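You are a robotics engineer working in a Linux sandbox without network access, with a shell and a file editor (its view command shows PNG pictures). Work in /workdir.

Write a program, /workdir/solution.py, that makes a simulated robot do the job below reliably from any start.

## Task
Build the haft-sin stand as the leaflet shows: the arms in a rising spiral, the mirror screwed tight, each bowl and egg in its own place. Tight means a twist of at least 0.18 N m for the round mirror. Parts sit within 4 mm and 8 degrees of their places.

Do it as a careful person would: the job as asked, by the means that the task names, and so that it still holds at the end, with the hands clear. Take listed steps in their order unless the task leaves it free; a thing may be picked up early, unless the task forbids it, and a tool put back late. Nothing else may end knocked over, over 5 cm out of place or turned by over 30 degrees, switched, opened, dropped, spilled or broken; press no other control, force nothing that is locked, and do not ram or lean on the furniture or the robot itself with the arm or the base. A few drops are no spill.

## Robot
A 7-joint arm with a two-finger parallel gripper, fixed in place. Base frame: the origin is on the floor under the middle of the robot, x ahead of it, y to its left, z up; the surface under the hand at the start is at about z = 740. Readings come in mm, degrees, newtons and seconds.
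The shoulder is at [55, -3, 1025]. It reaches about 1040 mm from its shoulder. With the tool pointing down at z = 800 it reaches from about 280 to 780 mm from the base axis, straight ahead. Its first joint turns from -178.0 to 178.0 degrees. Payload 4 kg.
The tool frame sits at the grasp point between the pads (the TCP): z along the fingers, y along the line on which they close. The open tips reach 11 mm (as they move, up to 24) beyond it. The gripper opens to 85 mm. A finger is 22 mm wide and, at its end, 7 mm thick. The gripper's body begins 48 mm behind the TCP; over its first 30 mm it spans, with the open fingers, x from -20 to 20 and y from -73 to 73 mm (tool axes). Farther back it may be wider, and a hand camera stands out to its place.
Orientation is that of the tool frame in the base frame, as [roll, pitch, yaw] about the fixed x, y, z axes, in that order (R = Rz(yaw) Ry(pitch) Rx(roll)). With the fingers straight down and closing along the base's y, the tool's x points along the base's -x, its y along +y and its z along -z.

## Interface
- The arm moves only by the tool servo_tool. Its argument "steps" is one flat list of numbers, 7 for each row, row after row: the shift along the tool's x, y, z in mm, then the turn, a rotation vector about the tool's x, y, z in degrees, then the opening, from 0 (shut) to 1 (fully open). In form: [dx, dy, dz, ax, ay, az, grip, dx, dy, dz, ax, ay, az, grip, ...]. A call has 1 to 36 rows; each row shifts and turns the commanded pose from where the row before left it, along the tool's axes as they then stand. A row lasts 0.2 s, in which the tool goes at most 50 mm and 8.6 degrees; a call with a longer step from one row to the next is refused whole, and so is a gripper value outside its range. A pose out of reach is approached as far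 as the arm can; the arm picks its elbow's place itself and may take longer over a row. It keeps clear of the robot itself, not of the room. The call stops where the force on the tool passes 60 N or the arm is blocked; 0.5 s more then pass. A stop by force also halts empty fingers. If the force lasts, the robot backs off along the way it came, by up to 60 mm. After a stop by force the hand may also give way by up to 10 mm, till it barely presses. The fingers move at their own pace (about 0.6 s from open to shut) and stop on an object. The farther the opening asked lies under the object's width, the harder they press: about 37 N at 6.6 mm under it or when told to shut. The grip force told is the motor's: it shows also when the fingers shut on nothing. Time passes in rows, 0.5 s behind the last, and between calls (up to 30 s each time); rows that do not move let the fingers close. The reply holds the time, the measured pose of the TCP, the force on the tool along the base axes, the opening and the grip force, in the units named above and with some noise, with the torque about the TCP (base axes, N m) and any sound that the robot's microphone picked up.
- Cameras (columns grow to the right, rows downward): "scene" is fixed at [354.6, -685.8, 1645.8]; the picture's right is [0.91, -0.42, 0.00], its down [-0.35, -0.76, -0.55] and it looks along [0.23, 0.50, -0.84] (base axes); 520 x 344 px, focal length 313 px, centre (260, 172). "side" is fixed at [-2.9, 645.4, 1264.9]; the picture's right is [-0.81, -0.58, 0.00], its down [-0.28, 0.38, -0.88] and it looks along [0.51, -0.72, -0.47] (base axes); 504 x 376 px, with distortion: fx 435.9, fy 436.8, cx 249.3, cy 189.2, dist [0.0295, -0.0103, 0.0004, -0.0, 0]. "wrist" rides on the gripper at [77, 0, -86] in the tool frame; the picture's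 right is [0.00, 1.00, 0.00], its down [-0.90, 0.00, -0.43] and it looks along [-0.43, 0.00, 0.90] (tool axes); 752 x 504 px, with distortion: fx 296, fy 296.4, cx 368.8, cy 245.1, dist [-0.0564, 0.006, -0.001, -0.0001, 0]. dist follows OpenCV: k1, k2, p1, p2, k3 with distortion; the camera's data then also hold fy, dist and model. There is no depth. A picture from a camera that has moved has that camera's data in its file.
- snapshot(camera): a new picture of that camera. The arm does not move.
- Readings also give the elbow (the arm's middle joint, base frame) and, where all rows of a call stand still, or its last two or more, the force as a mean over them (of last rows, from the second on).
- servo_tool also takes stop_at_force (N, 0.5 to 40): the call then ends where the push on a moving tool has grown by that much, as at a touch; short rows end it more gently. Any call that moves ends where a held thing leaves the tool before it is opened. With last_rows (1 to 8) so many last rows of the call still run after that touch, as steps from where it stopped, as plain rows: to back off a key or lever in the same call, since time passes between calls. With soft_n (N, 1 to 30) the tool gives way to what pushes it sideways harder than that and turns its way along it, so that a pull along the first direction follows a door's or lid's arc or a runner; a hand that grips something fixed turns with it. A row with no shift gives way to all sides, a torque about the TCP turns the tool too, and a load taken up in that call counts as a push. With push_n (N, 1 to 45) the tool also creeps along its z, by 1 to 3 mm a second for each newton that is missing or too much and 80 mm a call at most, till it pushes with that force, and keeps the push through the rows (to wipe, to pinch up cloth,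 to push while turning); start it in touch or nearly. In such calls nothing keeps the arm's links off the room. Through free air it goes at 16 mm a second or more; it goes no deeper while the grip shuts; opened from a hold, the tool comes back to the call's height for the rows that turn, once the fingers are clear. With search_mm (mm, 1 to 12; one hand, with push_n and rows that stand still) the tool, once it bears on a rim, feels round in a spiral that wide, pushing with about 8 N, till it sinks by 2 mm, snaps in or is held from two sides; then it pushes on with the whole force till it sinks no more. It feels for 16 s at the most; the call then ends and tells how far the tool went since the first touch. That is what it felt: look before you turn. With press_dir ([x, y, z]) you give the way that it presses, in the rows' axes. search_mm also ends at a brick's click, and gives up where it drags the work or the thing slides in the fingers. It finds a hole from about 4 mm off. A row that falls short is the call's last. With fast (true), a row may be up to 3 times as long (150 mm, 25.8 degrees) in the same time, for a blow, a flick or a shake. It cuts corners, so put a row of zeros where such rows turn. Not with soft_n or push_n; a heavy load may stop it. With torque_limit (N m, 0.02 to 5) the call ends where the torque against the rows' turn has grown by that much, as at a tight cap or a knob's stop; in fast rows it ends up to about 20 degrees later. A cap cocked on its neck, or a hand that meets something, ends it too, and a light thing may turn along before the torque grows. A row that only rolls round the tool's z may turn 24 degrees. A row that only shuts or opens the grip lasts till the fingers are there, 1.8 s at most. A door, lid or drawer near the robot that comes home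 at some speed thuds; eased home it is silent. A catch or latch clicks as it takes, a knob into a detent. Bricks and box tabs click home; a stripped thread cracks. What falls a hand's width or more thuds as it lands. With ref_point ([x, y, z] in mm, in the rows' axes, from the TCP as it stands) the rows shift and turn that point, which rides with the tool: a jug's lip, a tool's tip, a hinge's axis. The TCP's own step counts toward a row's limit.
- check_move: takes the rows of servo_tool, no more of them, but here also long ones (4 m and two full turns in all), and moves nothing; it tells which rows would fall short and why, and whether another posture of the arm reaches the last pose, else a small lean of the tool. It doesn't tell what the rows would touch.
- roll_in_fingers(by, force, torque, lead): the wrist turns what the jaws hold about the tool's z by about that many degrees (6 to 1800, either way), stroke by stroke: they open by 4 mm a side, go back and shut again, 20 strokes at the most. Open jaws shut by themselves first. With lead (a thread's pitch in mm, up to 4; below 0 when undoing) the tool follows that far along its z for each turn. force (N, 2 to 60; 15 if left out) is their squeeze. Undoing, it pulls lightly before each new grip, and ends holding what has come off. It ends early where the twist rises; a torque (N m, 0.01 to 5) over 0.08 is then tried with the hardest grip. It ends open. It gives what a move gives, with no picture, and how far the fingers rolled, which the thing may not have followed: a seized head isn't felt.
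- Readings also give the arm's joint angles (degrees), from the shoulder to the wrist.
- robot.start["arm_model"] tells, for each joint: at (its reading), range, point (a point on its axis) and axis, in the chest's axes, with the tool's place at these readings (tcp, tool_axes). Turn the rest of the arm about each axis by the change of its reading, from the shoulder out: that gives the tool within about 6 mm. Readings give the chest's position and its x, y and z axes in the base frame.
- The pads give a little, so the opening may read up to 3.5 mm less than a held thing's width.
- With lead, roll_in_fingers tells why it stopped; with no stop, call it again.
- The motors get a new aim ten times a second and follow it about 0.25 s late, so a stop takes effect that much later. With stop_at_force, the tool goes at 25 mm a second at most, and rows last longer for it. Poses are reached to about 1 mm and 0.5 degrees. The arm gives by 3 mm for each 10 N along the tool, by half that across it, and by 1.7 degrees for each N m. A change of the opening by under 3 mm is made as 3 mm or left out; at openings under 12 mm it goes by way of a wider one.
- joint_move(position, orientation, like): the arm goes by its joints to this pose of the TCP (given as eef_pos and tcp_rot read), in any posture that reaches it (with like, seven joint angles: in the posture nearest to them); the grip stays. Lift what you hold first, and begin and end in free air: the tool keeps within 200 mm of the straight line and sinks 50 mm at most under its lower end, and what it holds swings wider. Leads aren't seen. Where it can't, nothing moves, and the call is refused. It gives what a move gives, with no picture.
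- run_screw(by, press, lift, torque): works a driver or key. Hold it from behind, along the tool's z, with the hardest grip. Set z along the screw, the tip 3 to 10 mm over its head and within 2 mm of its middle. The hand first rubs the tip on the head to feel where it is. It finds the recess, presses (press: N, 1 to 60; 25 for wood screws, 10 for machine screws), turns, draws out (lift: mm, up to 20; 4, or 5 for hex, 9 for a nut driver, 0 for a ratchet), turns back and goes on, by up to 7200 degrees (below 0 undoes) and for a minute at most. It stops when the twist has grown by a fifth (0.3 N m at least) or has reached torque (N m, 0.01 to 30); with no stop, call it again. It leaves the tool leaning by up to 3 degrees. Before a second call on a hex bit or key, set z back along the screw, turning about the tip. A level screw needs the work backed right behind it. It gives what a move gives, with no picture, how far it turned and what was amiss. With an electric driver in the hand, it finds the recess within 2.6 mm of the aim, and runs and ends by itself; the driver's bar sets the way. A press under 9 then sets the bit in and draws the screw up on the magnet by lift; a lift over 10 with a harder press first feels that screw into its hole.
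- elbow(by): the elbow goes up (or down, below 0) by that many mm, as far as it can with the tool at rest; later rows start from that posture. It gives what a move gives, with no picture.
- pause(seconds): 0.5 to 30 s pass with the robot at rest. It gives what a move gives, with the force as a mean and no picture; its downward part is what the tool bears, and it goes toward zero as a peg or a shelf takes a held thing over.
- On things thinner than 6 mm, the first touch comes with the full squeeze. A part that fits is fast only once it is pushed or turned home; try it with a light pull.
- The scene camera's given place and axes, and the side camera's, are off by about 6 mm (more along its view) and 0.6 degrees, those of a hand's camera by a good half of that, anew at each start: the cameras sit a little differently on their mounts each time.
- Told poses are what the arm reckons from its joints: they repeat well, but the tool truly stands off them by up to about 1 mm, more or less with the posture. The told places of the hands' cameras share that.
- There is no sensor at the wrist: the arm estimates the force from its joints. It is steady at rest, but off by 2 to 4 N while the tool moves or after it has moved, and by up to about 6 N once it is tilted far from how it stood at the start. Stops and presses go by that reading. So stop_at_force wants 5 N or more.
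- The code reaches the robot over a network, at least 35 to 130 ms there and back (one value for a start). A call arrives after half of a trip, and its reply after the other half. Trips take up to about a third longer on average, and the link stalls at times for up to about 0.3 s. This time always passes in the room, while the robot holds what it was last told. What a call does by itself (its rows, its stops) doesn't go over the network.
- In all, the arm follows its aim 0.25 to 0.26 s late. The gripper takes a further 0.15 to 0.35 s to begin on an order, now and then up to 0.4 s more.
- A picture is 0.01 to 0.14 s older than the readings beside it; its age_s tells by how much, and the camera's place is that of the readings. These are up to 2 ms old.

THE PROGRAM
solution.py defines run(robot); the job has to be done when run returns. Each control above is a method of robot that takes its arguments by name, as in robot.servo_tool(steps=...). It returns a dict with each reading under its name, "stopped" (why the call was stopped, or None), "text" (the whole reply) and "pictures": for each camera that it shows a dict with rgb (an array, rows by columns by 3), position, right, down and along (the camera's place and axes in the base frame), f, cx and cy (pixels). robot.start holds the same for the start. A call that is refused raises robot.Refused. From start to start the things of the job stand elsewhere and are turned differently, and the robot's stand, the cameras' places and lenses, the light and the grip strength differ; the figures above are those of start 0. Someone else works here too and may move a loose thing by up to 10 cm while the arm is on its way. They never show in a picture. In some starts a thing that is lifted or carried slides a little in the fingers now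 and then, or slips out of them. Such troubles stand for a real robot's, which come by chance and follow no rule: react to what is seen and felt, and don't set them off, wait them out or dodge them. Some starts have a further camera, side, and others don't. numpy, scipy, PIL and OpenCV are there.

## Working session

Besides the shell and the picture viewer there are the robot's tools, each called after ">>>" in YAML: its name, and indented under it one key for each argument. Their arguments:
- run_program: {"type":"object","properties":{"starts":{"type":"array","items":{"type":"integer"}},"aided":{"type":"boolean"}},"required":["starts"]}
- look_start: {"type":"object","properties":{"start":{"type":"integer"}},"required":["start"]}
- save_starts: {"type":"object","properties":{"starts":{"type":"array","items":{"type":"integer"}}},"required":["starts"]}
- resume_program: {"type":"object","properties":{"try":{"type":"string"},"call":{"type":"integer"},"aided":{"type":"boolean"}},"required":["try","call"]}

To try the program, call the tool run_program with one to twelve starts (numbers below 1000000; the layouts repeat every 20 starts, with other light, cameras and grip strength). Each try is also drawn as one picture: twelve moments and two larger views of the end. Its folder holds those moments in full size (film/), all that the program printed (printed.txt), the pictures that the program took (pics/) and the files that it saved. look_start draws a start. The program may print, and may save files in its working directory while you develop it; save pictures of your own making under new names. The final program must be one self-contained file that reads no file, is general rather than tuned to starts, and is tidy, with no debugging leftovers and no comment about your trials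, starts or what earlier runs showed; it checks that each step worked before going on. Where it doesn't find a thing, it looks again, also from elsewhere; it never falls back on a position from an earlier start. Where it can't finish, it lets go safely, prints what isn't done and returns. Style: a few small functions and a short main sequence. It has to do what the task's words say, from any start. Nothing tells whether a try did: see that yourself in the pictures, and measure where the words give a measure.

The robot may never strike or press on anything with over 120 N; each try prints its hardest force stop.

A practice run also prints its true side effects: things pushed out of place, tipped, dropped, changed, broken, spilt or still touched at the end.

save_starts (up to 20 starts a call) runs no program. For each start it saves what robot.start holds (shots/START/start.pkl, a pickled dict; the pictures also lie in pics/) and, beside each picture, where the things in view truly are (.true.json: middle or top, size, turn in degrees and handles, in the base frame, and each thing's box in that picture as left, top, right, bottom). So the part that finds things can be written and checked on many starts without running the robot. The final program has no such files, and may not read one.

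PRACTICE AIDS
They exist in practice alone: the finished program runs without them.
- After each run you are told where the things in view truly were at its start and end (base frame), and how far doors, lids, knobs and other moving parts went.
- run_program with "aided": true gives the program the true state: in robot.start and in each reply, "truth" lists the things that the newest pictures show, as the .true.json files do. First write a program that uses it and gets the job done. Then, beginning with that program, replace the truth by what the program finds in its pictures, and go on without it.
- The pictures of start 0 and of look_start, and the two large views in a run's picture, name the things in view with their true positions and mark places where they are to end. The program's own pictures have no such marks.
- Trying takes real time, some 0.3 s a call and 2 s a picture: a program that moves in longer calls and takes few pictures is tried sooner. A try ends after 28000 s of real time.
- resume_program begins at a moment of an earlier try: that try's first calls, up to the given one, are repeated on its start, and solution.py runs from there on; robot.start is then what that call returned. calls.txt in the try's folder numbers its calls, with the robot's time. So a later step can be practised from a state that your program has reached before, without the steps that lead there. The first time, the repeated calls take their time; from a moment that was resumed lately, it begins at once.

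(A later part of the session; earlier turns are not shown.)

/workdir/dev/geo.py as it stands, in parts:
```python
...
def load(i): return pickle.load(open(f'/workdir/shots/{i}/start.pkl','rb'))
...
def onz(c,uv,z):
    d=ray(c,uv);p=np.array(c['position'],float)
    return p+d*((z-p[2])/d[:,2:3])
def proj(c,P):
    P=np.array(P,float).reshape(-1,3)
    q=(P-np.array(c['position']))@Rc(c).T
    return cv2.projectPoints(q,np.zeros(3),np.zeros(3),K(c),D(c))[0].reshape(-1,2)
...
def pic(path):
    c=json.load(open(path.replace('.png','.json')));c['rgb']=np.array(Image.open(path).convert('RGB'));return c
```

View /workdir/dev/a.png

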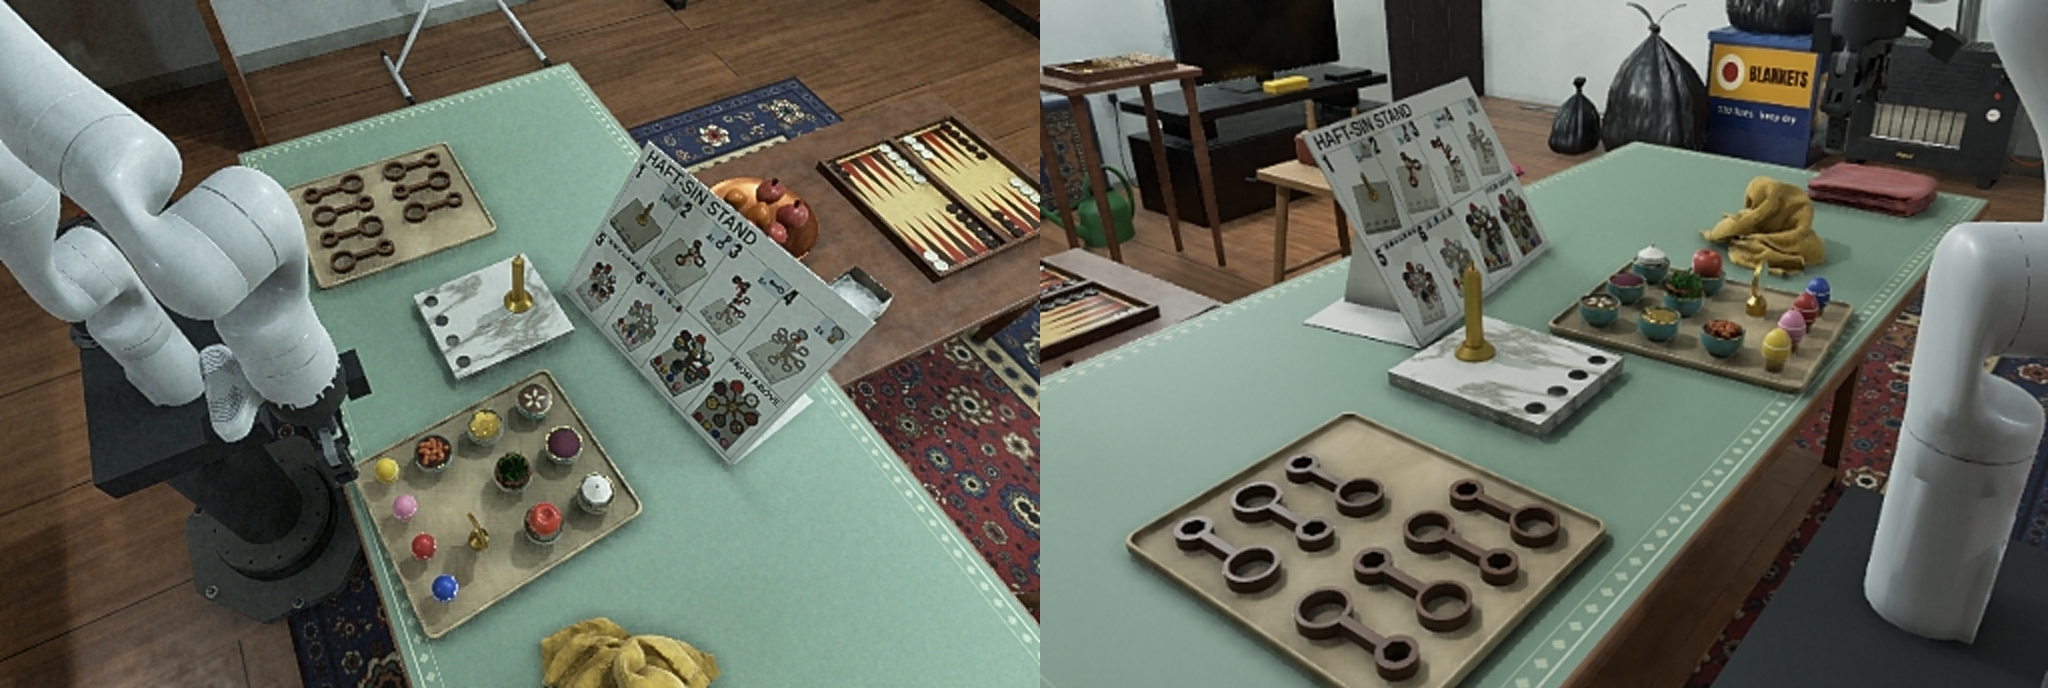

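```bash
cd /workdir; cat > dev/lib0.py <<'E'
import numpy as np, cv2, pickle
from scipy.spatial.transform import Rotation as Rot
CAM_P=np.array([77.,0,-86]); CAM_R=np.array([[0,1,0],[-.9023,0,-.431],[-.431,0,.9023]])
def down(yaw):
    a=np.radians(yaw); x=np.array([np.cos(a),np.sin(a),0]); z=np.array([0,0,-1.])
    return np.c_[x,np.cross(z,x),z]
class Arm:
    def __init__(s,robot):
        s.r=robot; s.take(robot.start); s.g=1.0
    def take(s,o):
        s.o=o; s.p=np.array(o['eef_pos'],float); s.R=Rot.from_euler('xyz',o['tcp_rot'],degrees=True).as_matrix(); return o
    def rows(s,p,R,g,step=40,turn=8):
        rv=Rot.from_matrix(s.R.T@R).as_rotvec(); d=np.array(p,float)-s.p
        n=int(max(1,np.ceil(np.linalg.norm(d)/step),np.ceil(np.degrees(np.linalg.norm(rv))/turn)))
        out=[];Rk=s.R
        for k in range(n):
            out.append([*(Rk.T@d/n),*np.degrees(rv/n),g]); Rk=Rk@Rot.from_rotvec(rv/n).as_matrix()
        return out
    def go(s,p,R=None,g=None,step=40,turn=8,**kw):
        R=s.R if R is None else R
        s.g=s.g if g is None else g
        rows=s.rows(p,R,s.g,step,turn)
        for i in range(0,len(rows),36):
            o=s.take(s.r.servo_tool(steps=[float(v) for r in rows[i:i+36] for v in r],**kw))
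            if o['stopped']: break
        print('go',np.round(p,1),'err',np.round(s.p-p,2),np.round(np.degrees(Rot.from_matrix(s.R@R.T).as_rotvec()),2),o['stopped'],o['joint angles'],o['ft_force'],o['grip_width'],o['time_s'],list(o.get('pictures',{})))
        return o
    def jm(s,p,R,like=None):
        kw={} if like is None else {'like':like}
        o=s.take(s.r.joint_move(position=[float(v) for v in p],orientation=[float(v) for v in Rot.from_matrix(R).as_euler('xyz',degrees=True)],**kw))
        print('jm',np.round(s.p-p,2),o['joint angles'],o['stopped'],o['time_s']); return o
    def snap(s,cam='wrist'):
        o=s.r.snapshot(camera=cam); s.so=o; return o['pictures'][cam]
def campose(cpos,along,up):
    along=np.array(along,float); along/=np.linalg.norm(along)
    right=np.cross(along,up); right/=np.linalg.norm(right); dn=np.cross(along,right)
    R=np.array([right,dn,along]).T@CAM_R
    R=Rot.from_matrix(R).as_matrix()
    return np.array(cpos)-R@CAM_P,R
E
cat dev/lib0.py > solution.py; cat >> solution.py <<'E'
def run(robot):
    a=Arm(robot)
    print(a.o.keys())
    a.go([400,-300,1050],down(-100))
    print(a.o['text'])
    a.go([450,-280,1050],down(0))
    a.snap()
    bl=np.array([748,-62,740.]);br=np.array([805,-477,740.]);tl=np.array([859,-50,1027.])
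    u=(br-bl)/np.linalg.norm(br-bl); v=tl-bl; v-=u*(u@v); H=np.linalg.norm(v); v/=H; n=np.cross(u,v)
    print(n)
    for (x,y,d) in [(210,190,260),(70,200,170),(160,200,170),(260,200,170),(350,200,170)]:
        c=bl+u*x+v*y
        al=-n*np.cos(.2)-v*np.sin(.2)
        p,R=campose(c-al*d,al,v)
        a.go(p,R); a.snap()
    for (x,y,d) in [(350,95,165),(260,95,165),(160,120,175),(70,130,190)]:
        c=bl+u*x+v*y
        al=-n*np.cos(.45)-v*np.sin(.45)
        p,R=campose(c-al*d,al,v)
        if x<200: p[2]=max(p[2],925)
        a.go(p,R); a.snap()
    a.go([520,-150,1000],down(0))
    a.snap()
    print(a.so['text']); print(a.so.get('truth'))
E
```

```text
(no output)
```

>>> run_program:
  starts: [0]
  aided: true

```text
start 0: the program ran to its end; ended at 23 s after 23 calls; force stops 0; side effects: none; picture: runs/003_start0/film.png
truly, at the start (base frame, mm): marble base middle [578.0, -100.0, 814.0], turned -88.0 degrees; ring arm middle [412.0, 252.0, 753.0], turned 180.0 degrees; ring arm middle [410.0, 189.0, 753.0], turned 0.0 degrees; ring arm middle [412.0, 126.0, 753.0], turned 180.0 degrees; ring arm middle [410.0, 315.0, 753.0], turned 0.0 degrees; ring arm middle [577.0, 315.0, 753.0], turned 180.0 degrees; ring arm middle [574.0, 252.0, 753.0], turned 0.0 degrees; ring arm middle [576.0, 188.0, 753.0], turned 180.0 degrees; small bowl of garlic middle [582.0, -464.0, 776.0], turned -85.0 degrees; small bowl of wheat sprouts middle [487.0, -386.0, 774.0], turned -85.0 degrees; small bowl of samanu pudding middle [566.0, -292.0, 762.0], turned -85.0 degrees; small bowl of senjed berries middle [391.0, -308.0, 766.0], turned -85.0 degrees; small bowl of apple middle [495.0, -472.0, 776.0], turned -85.0 degrees; small bowl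 of sumac middle [574.0, -378.0, 766.0], turned -85.0 degrees; small bowl of coins middle [479.0, -300.0, 764.0], turned -85.0 degrees; red painted egg middle [330.0, -432.0, 773.0], turned -85.0 degrees
truly, at the end (base frame, mm): marble base middle [578.0, -100.0, 814.0], turned -88.0 degrees; ring arm middle [412.0, 252.0, 753.0], turned 180.0 degrees; ring arm middle [410.0, 189.0, 753.0], turned 0.0 degrees; ring arm middle [412.0, 126.0, 753.0], turned 180.0 degrees; ring arm middle [410.0, 315.0, 753.0], turned 0.0 degrees; ring arm middle [577.0, 315.0, 753.0], turned 180.0 degrees; ring arm middle [574.0, 252.0, 753.0], turned 0.0 degrees; ring arm middle [576.0, 188.0, 753.0], turned 180.0 degrees; small bowl of garlic middle [582.0, -464.0, 776.0], turned -85.0 degrees; small bowl of wheat sprouts middle [487.0, -386.0, 774.0], turned -85.0 degrees; small bowl of samanu pudding middle [566.0, -292.0, 762.0], turned -85.0 degrees; small bowl of senjed berries middle [391.0, -308.0, 766.0], turned -85.0 degrees; small bowl of apple middle [495.0, -472.0, 776.0], turned -85.0 degrees; small bowl of sumac middle [574.0, -378.0, 766.0], turned -85.0 degrees; small bowl of coins middle [479.0, -300.0, 764.0], turned -85.0 degrees; red painted egg middle [330.0, -432.0, 773.0], turned -85.0 degrees
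.5, -1.0] 85.2 20.1 []
go [ 520 -150 1000] err [0.  0.1 0.8] [ 0.  -0.  -0.1] None [-25.1, 26.5, -10.8, 81.1, 5.0, 73.0, 13.9] [0.6, -1.2, -0.1] 85.2 23.0 []
taken
[{'name': 'marble base', 'centre': [578.0, -100.0, 814.0], 'size': [190.0, 220.0, 147.0], 'yaw': -88.0, 'tilt': 0, 'foot_top_z': [740.0, 887.0]}, {'name': 'ring arm', 'centre': [412.0, 252.0, 753.0], 'size': [124.0, 47.0, 14.0], 'yaw': 180.0, 'tilt': 0, 'foot_top_z': [746.0, 760.0]}, {'name': 'ring arm', 'centre': [410.0, 189.0, 753.0], 'size': [124.0, 47.0, 14.0], 'yaw': 0.0, 'tilt': 0, 'foot_top_z': [746.0, 760.0]}, {'name': 'ring arm', 'centre': [412.0, 126.0, 753.0], 'size': [124.0, 47.0, 14.0], 'yaw': 180.0, 'tilt': 0, 'foot_top_z': [746.0, 760.0]}, {'name': 'ring arm', 'centre': [410.0, 315.0, 753.0], 'size': [124.0, 47.0, 14.0], 'yaw': 0.0, 'tilt': 0, 'foot_top_z': [746.0, 760.0]}, {'name': 'ring arm', 'centre': [577.0, 315.0, 753.0], 'size': [124.0, 47.0, 14.0], 'yaw': 180.0, 'tilt': 0, 'foot_top_z': [746.0, 760.0]}, {'name': 'ring arm', 'centre': [574.0, 252.0, 753.0], 'size': [124.0, 47.0, 14.0], 'yaw': 0.0, 'tilt': 0, 'foot_top_z': [746.0, 760.0]}, {'name': 'ring arm', 'centre': [576.0, 188.0, 753.0], 'size': [124.0, 47.0, 14.0], 'yaw': 180.0, 'tilt': 0, 'foot_top_z': [746.0, 760.0]}, {'name': 'small bowl of garlic', 'centre': [582.0, -464.0, 776.0], 'size': [56.0, 56.0, 60.0], 'yaw': -85.0, 'tilt': 0, 'foot_top_z': [746.0, 806.0]}, {'name': 'small bowl of wheat sprouts', 'centre': [487.0, -386.0, 774.0], 'size': [56.0, 56.0, 57.0], 'yaw': -85.0, 'tilt': 0, 'foot_top_z': [746.0, 803.0]}, {'name': 'small bowl of samanu pudding', 'centre': [566.0, -292.0, 762.0], 'size': [56.0, 56.0, 33.0], 'yaw': -85.0, 'tilt': 0, 'foot_top_z': [746.0, 779.0]}, {'name': 'small bowl of senjed berries', 'centre': [391.0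, -308.0, 766.0], 'size': [56.0, 56.0, 41.0], 'yaw': -85.0, 'tilt': 0, 'foot_top_z': [746.0, 787.0]}, {'name': 'small bowl of apple', 'centre': [495.0, -472.0, 776.0], 'size': [56.0, 56.0, 61.0], 'yaw': -85.0, 'tilt': 0, 'foot_top_z': [746.0, 807.0]}, {'name': 'small bowl of sumac', 'centre': [574.0, -378.0, 766.0], 'size': [56.0, 56.0, 40.0], 'yaw': -85.0, 'tilt': 0, 'foot_top_z': [746.0, 786.0]}, {'name': 'small bowl of coins', 'centre': [479.0, -300.0, 764.0], 'size': [56.0, 56.0, 36.0], 'yaw': -85.0, 'tilt': 0, 'foot_top_z': [746.0, 782.0]}, {'name': 'red painted egg', 'centre': [330.0, -432.0, 773.0], 'size': [35.0, 35.0, 54.0], 'yaw': -85.0, 'tilt': 0, 'foot_top_z': [746.0, 800.0]}]
```

```bash
cd /workdir; ls runs/003_start0 runs/003_start0/pics; cat runs/003_start0/printed.txt | cut -c1-250; cat runs/003_start0/calls.txt | cut -c1-150
```

```text
runs/003_start0:
calls.txt
film
film.png
pics
printed.txt
solution.py

runs/003_start0/pics:
000_scene.json
000_scene.png
000_side.json
000_side.png
000_wrist.json
000_wrist.png
004_wrist.json
004_wrist.png
006_wrist.json
006_wrist.png
008_wrist.json
008_wrist.png
011_wrist.json
011_wrist.png
013_wrist.json
013_wrist.png
015_wrist.json
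015_wrist.png
017_wrist.json
017_wrist.png
020_wrist.json
020_wrist.png
022_wrist.json
022_wrist.png
024_wrist.json
024_wrist.png
027_wrist.json
027_wrist.png
dict_keys(['stopped', 'text', 'time_s', 'eef_pos', 'tcp_rot', 'ft_force', 'ft_torque', 'grip_width', 'grasp_force', 'joint angles', 'elbow', 'chest position', 'chest axes', 'truth', 'pictures', 'arm_model'])
go [ 400 -300 1050] err [0.5 0.2 0.3] [-0.16  0.23 -0.2 ] None [-52.9, 21.3, -17.2, 80.3, 6.5, 79.5, -64.5] [0.8, -1.3, -1.1] 85.2 2.8 []
time_s: 2.8
eef_pos: [400.5, -299.8, 1050.3]
tcp_rot: [179.8, -0.2, -100.2]
ft_force: [0.8, -1.3, -1.1]
ft_torque: [-0.14, 0.2, -0.19]
grip_width: 85.2
grasp_force: 0.1
joint angles: [-52.9, 21.3, -17.2, 80.3, 6.5, 79.5, -64.5]
elbow: [146.8, -123.9, 1417.0]
joints allow a turn about the tool's z of: [120.0, -290.0]
chest position: [-0.0, 0.0, 1024.8]
chest axes: [[1.0, 0.0, 0.0], [0.0, 1.0, 0.0], [0.0, 0.0, 1.0]]
go [ 450 -280 1050] err [0.2 0.4 0.8] [ 0.  -0.1  0.3] None [-59.1, 28.6, -39.5, 74.4, 17.9, 83.0, 21.3] [0.1, -0.9, 0.1] 85.2 6.0 []
[-0.92334765 -0.12682124  0.36241618]
go [ 703.1 -280.1  970.4] err [-0.56 -0.36  0.66] [-0.1  -0.09 -0.31] None [-82.5, 84.8, -78.6, 101.2, 22.3, -11.4, 63.1] [-0.5, -0.1, -1.7] 85.2 9.0 []
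go [ 762.6 -130.6  931.1] err [-0.62  0.55 -0.12] [ 0.12 -0.06  0.17] None [-62.9, 84.4, -70.5, 107.2, 16.2, -36.7, 65.3] [-0.4, -0.2, -2.8] 85.2 10.7 []
go [ 774.9 -219.8  931.1] err [ 0.63  0.21 -0.32] [ 0.18 -0.05  0.27] None [-69.5, 87.7, -74.4, 95.9, 23.5, -19.5, 62.0] [0.8, 0.9, -1.6] 85.2 12.0 []
go [ 788.5 -318.9  931.1] err [-0.98 -0.52  0.38] [ 0.03 -0.07  0.08] None [-72.8, 94.0, -83.5, 80.3, 31.2, 0.1, 61.7] [0.4, 0.6, -1.3] 85.2 13.2 []
go [ 800.7 -408.   931.1] err [ 0.08 -0.16  0.78] [ 0.02 -0.07 -0.22] None [-70.8, 98.2, -92.9, 61.7, 28.0, 17.7, 71.8] [-0.7, -0.3, -2.0] 85.2 14.8 []
go [ 769.6 -412.3  846.1] err [-0.63 -0.69  0.48] [-0.14  0.18 -0.3 ] None [-72.2, 91.2, -76.7, 63.7, 27.8, 18.2, 62.3] [0.9, -0.1, -2.6] 85.2 16.0 []
go [ 757.4 -323.2  846.1] err [-0.79  0.75 -1.12] [-0.06  0.4   0.18] None [-72.1, 84.7, -67.4, 82.2, 26.2, 0.7, 55.2] [0.3, -0.5, -2.2] 85.2 17.3 []
go [ 746.  -223.8  925. ] err [-0.4  -0.52  0.3 ] [-0.02 -0.1   0.09] None [-67.0, 67.4, -60.6, 98.6, 16.0, -13.9, 47.6] [0.5, -1.0, -2.1] 85.2 18.8 []
go [ 727.2 -135.5  925. ] err [0.38 0.01 0.6 ] [ 0.1  -0.19 -0.13] None [-59.1, 61.2, -55.5, 110.8, 8.8, -29.6, 46.0] [0.2, 0.5, -1.0] 85.2 20.1 []
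go [ 520 -150 1000] err [0.  0.1 0.8] [ 0.  -0.  -0.1] None [-25.1, 26.5, -10.8, 81.1, 5.0, 73.0, 13.9] [0.6, -1.2, -0.1] 85.2 23.0 []
taken
[{'name': 'marble base', 'centre': [578.0, -100.0, 814.0], 'size': [190.0, 220.0, 147.0], 'yaw': -88.0, 'tilt': 0, 'foot_top_z': [740.0, 887.0]}, {'name': 'ring arm', 'centre': [412.0, 252.0, 753.0], 'size': [124.0, 47.0, 14.0], 'yaw': 180.0, 'tilt':
1 2.8 s servo_tool
2 6.0 s servo_tool
3 6.0 s snapshot
4 9.0 s servo_tool
5 9.1 s snapshot
6 10.7 s servo_tool
7 10.8 s snapshot
8 12.0 s servo_tool
9 12.1 s snapshot
10 13.2 s servo_tool
11 13.4 s snapshot
12 14.8 s servo_tool
13 14.8 s snapshot
14 16.0 s servo_tool
15 16.1 s snapshot
16 17.3 s servo_tool
17 17.4 s snapshot
18 18.8 s servo_tool
19 18.9 s snapshot
20 20.1 s servo_tool
21 20.1 s snapshot
22 23.0 s servo_tool
23 23.1 s snapshot
```

View /workdir/runs/003_start0/film.png

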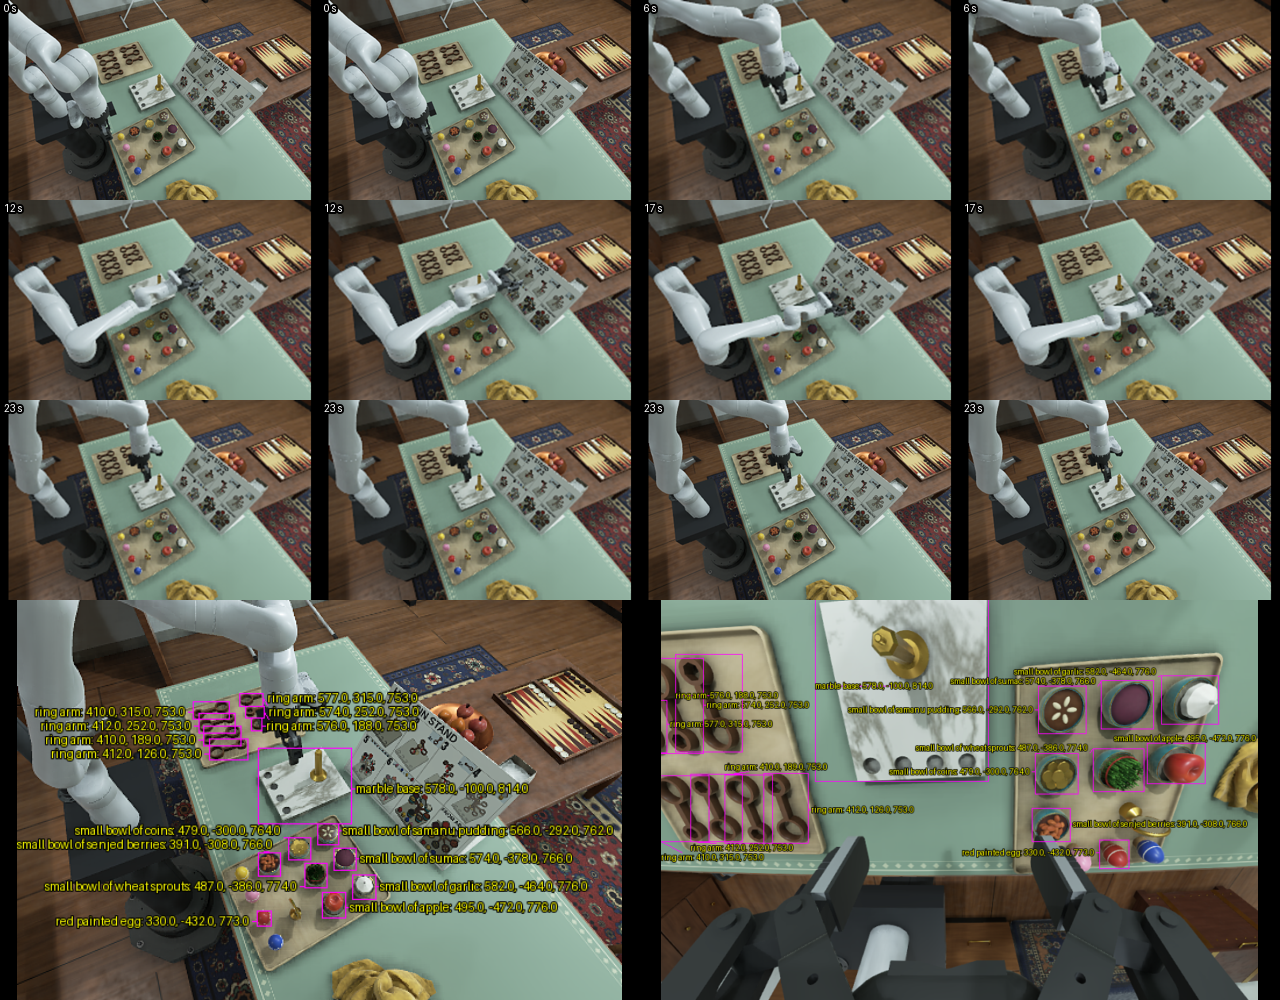

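View /workdir/runs/003_start0/pics/006_wrist.png

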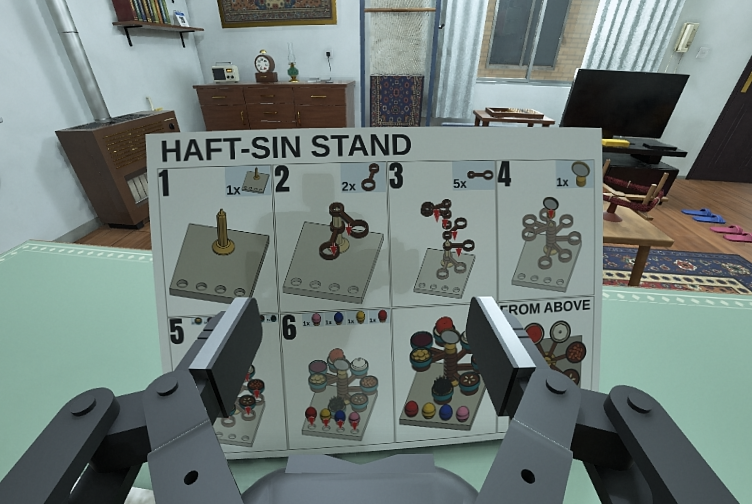

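```bash
cd /workdir; cat > dev/leaf.py <<'E'
import sys;sys.path.insert(0,'dev')
from geo import *
bl=np.array([748,-62,740.]);br=np.array([805,-477,740.]);tl=np.array([859,-50,1027.])
u=(br-bl)/np.linalg.norm(br-bl); v=tl-bl; v-=u*(u@v); H=np.linalg.norm(v); v/=H; n=np.cross(u,v)
def rect(f,x0,x1,y0,y1,s=6):
    c=pic(f)
    X,Y=np.meshgrid(np.arange(x0,x1,1/s),np.arange(y1,y0,-1/s))
    P=bl+X[...,None]*u+Y[...,None]*v
    uv=proj(c,P).reshape(*X.shape,2).astype(np.float32)
    return cv2.remap(c['rgb'],uv[...,0],uv[...,1],cv2.INTER_CUBIC)
d='runs/003_start0/pics/%03d_wrist.png'
Image.fromarray(np.hstack([rect(d%k,x,x+120,135,300,4) for k,x in ((8,-5),(11,100),(13,205),(15,310))])).save('dev/a.png')
Image.fromarray(np.hstack([rect(d%k,x,x+120,-5,160,4) for k,x in ((24,-5),(22,100),(20,205),(17,310))])).save('dev/b.png')
E
python3 dev/leaf.py
```

```text
(no output)
```

View /workdir/dev/a.png

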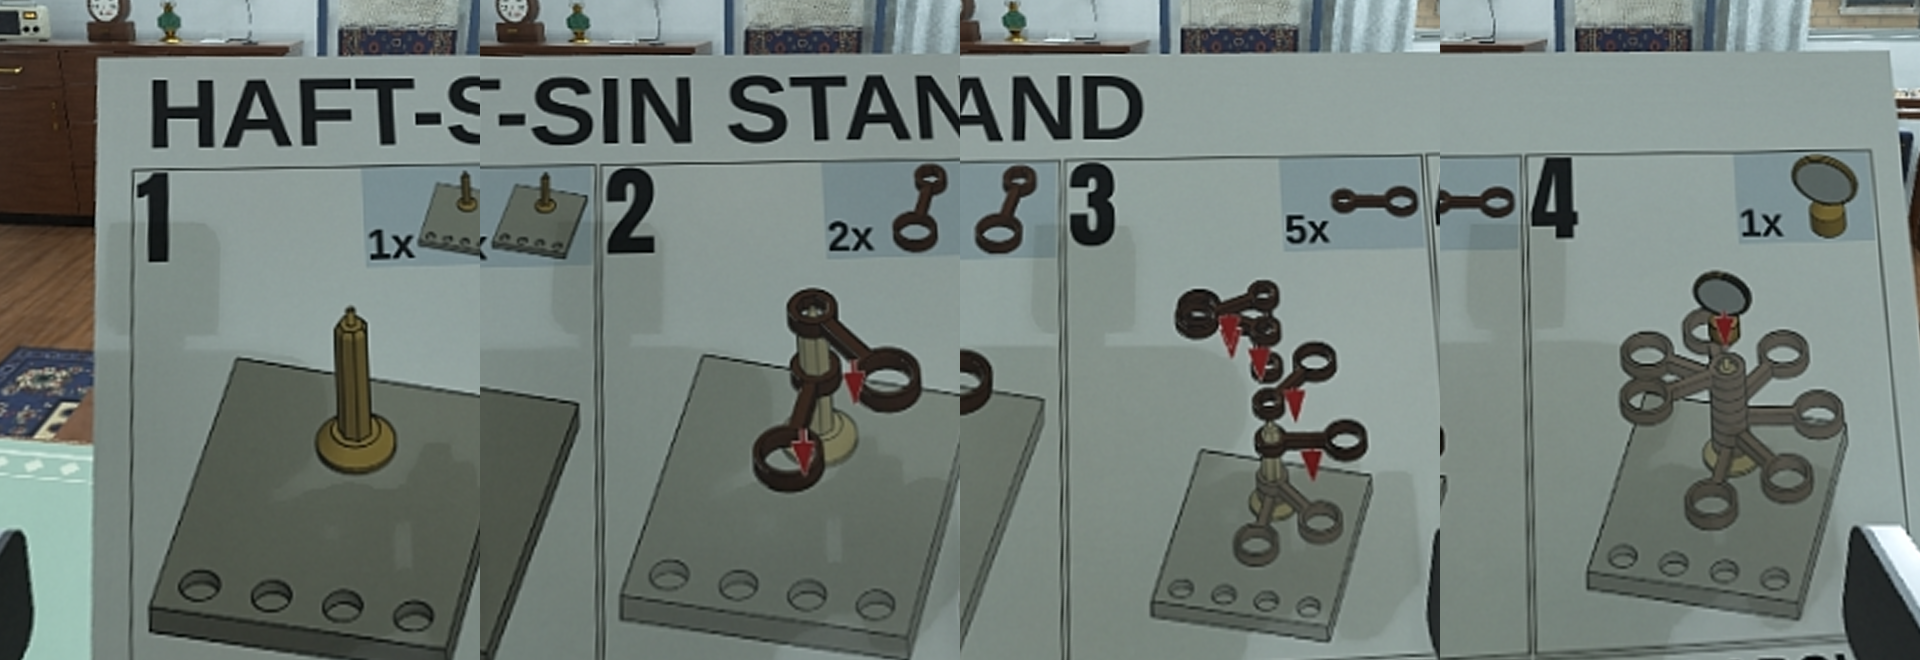

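View /workdir/dev/b.png

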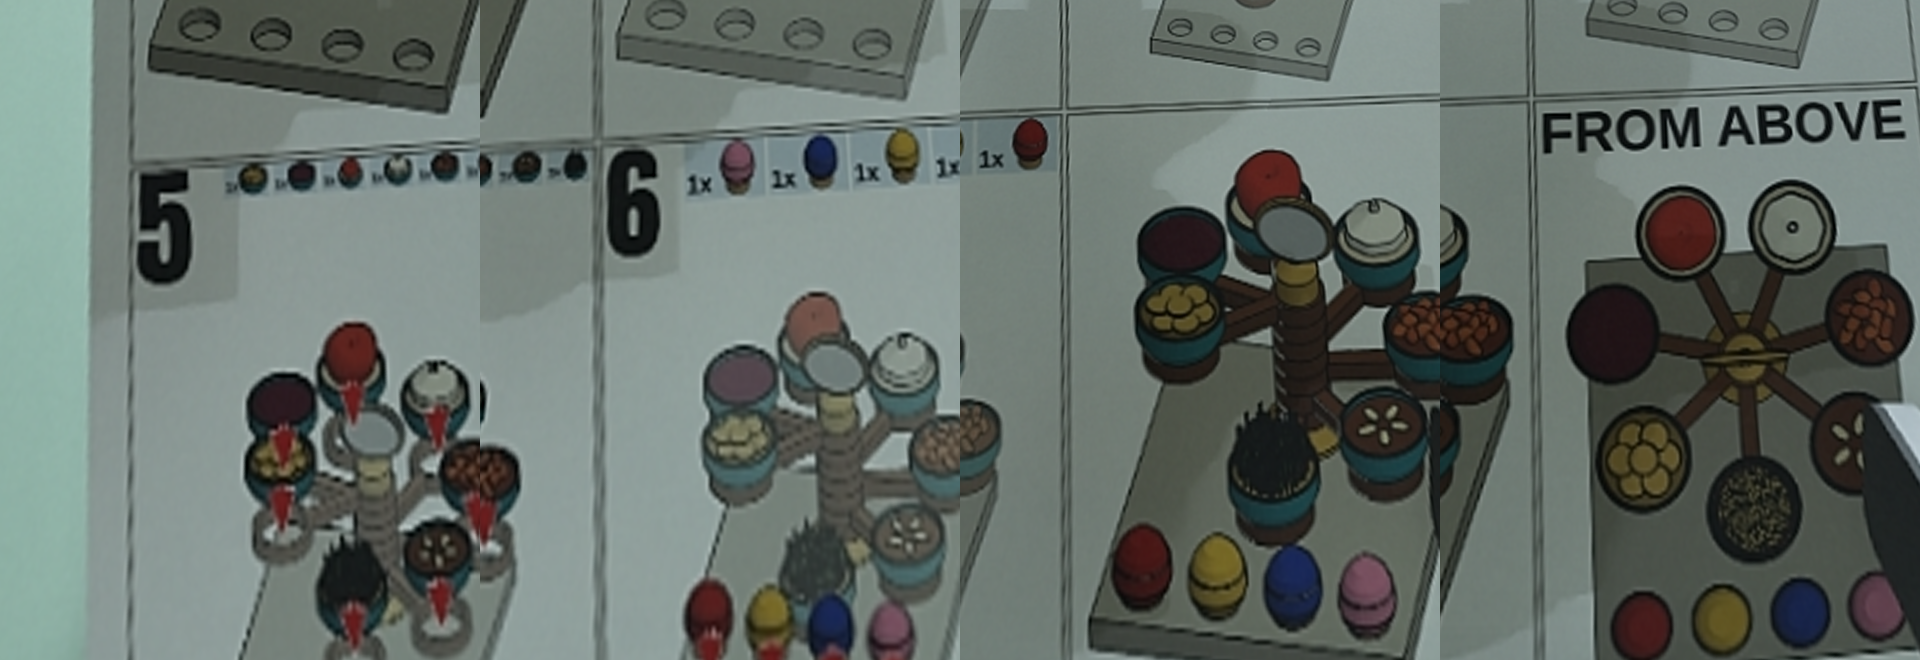

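```bash
cd /workdir; python3 -c "
import sys;sys.path.insert(0,'dev')
from geo import *
ims=[]
for i,(x,y) in {0:(345,200),5:(365,220),7:(435,195),9:(425,170),10:(365,180),12:(420,180),14:(425,195),15:(380,200),17:(350,215),4:(268,105),1:(238,118),3:(218,95)}.items():
    im=load(i)['pictures']['scene']['rgb'][y-45:y+45,x-55:x+55]
    im=cv2.resize(im,None,fx=4.5,fy=4.5,interpolation=cv2.INTER_CUBIC); im=np.clip(im*1.6,0,255).astype(np.uint8);cv2.putText(im,str(i),(5,25),0,0.9,(255,255,0),2);ims.append(im)
Image.fromarray(np.vstack([np.hstack(ims[k:k+4]) for k in (0,4,8)])).save('dev/a.png')
c=pic('runs/003_start0/pics/027_wrist.png')
Image.fromarray(cv2.resize(c['rgb'],None,fx=2,fy=2,interpolation=cv2.INTER_CUBIC)).save('dev/b.png')
"
```

```text
(no output)
```

View /workdir/dev/a.png

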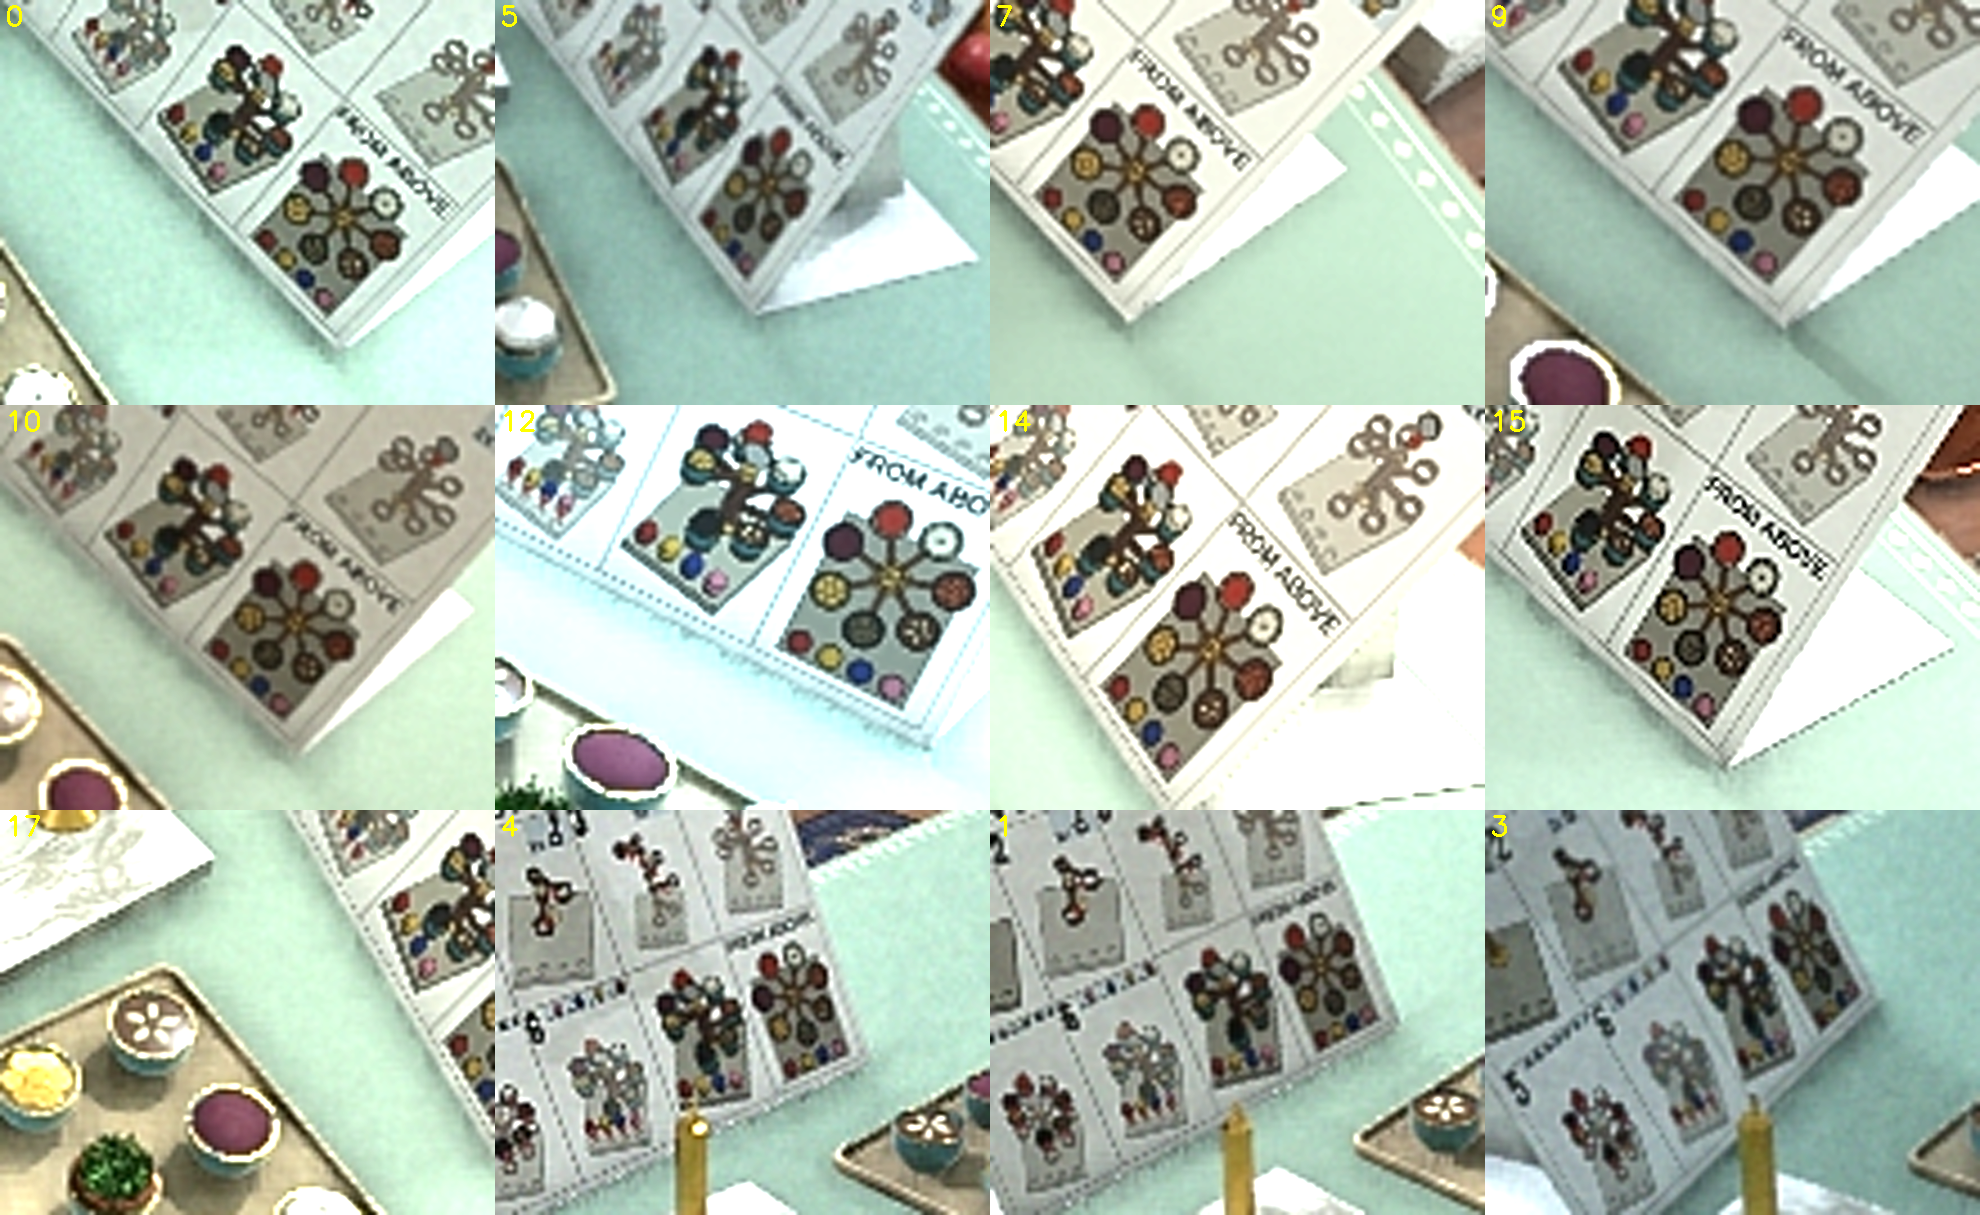

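View /workdir/dev/b.png

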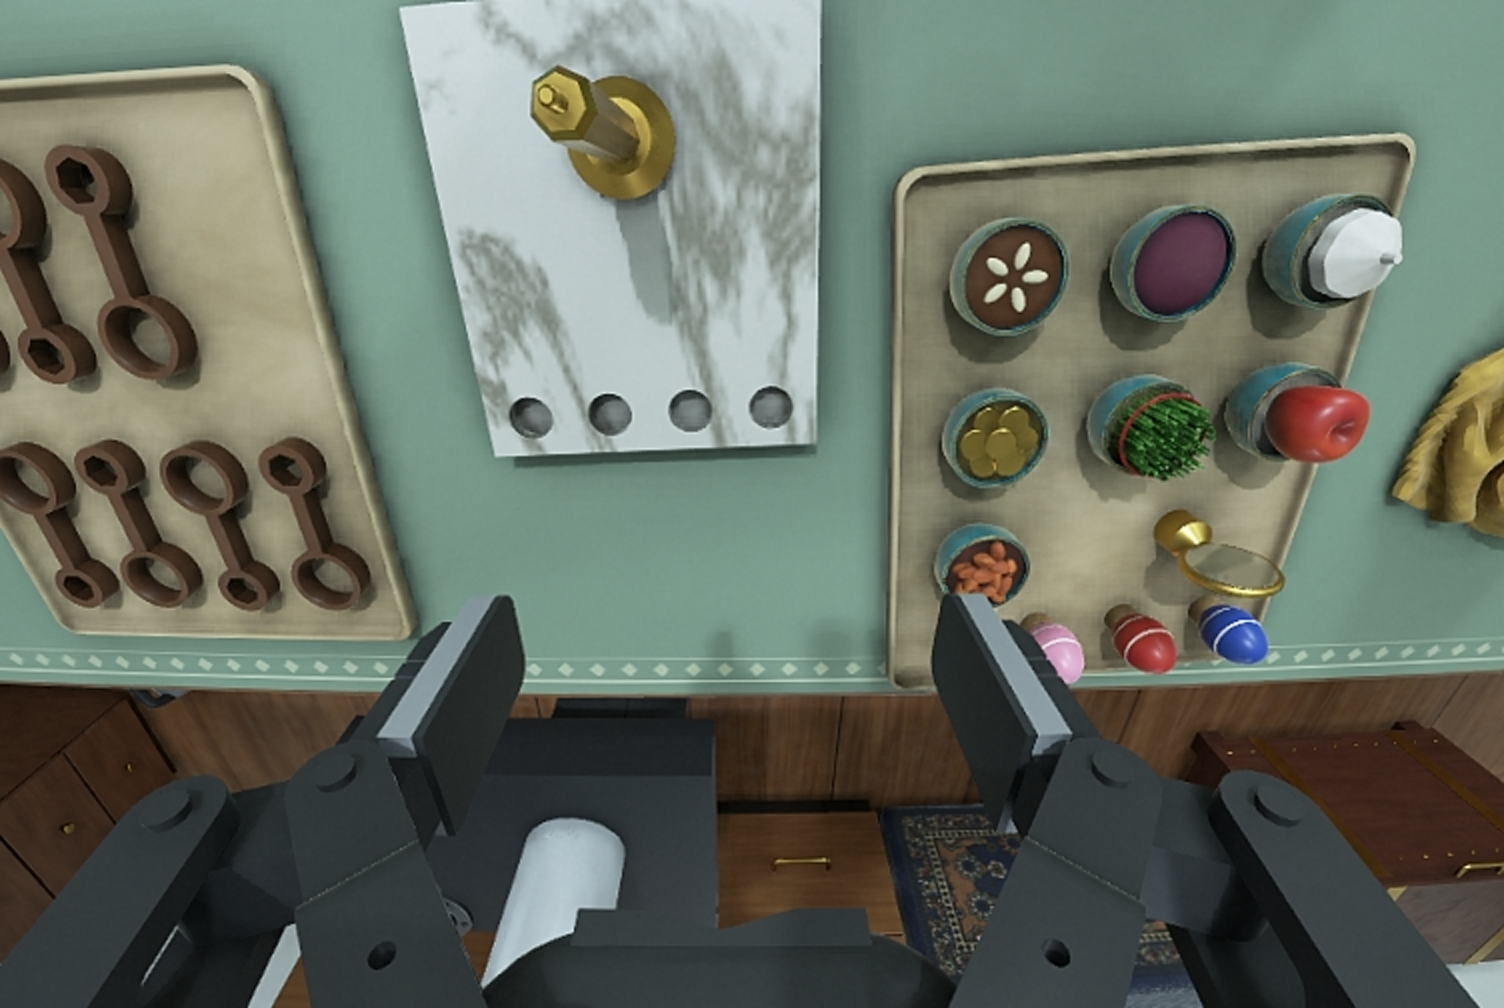

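```bash
cd /workdir; python3 -c "
import sys;sys.path.insert(0,'dev')
from geo import *
c=pic('runs/003_start0/pics/027_wrist.png')
print(onz(c,np.array([[547,97]])/2,887))
print(onz(c,np.array([[530,417],[610,414],[690,410],[771,407],[495,457],[817,443],[400,8]])/2,760))
print(onz(c,np.array([[1180,532]])/2,750))
"
cat dev/lib0.py > solution.py; cat >> solution.py <<'E'
def run(robot):
    a=Arm(robot)
    def view(t,yaw,z,back):
        R=down(yaw); p=np.array([t[0],t[1],z])-R[:,0]*back
        a.go(p,R); a.snap()
    a.go([450,-280,1000],down(-120))
    post=[613,-99]
    for yaw,z,back in [(-120,930,50),(-60,930,50),(0,930,50),(60,930,50),(120,930,50),(90,905,20),(0,905,77),(0,860,130),(0,800,130)]:
        if back==130 and z==860: a.go([483,-99,930])
        view(post,yaw,z,back)
    a.go([483,-99,930])
    a.go([480,120,930]); 
    for t,yaw,z,back in [([490,220],0,900,50),([490,220],90,900,50),([490,220],-90,900,50),([412,126],-90,785,40),([412,126],0,785,30),([412,126],0,785,77),([412,126],90,785,77)]:
        view(t,yaw,z,back)
    a.go([430,100,950],down(0))
    a.go([430,-380,950],down(0))
    for t,yaw,z,back in [([470,-385],0,930,50),([470,-385],90,930,50),([470,-385],-90,930,50),([408,-448],-90,870,30),([408,-448],0,870,0),([408,-448],90,870,0),([330,-400],90,840,0),([330,-400],0,840,0),([479,-300],0,840,0),([566,-292],0,840,77),([530,-400],90,840,-20)]:
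        view(t,yaw,z,back)
    a.go([430,-380,1000],down(0))
E
```

```text
[[627.87712253 -95.18089021 887.        ]]
[[ 488.33282937  -29.79775349  760.        ]
 [ 489.94706684  -76.72226086  760.        ]
 [ 492.22367533 -123.03193717  760.        ]
 [ 493.97289583 -169.50446472  760.        ]
 [ 463.34546922   -4.72340709  760.        ]
 [ 471.96861328 -197.13045963  760.        ]
 [ 685.12712798    3.91615529  760.        ]]
[[ 404.78301267 -448.59372233  750.        ]]
```

```bash
cd /workdir; sed -i 's/post=\[613,-99\]/post=[625,-98]/; s/483,-99/495,-98/g' solution.py
```

```text
(no output)
```

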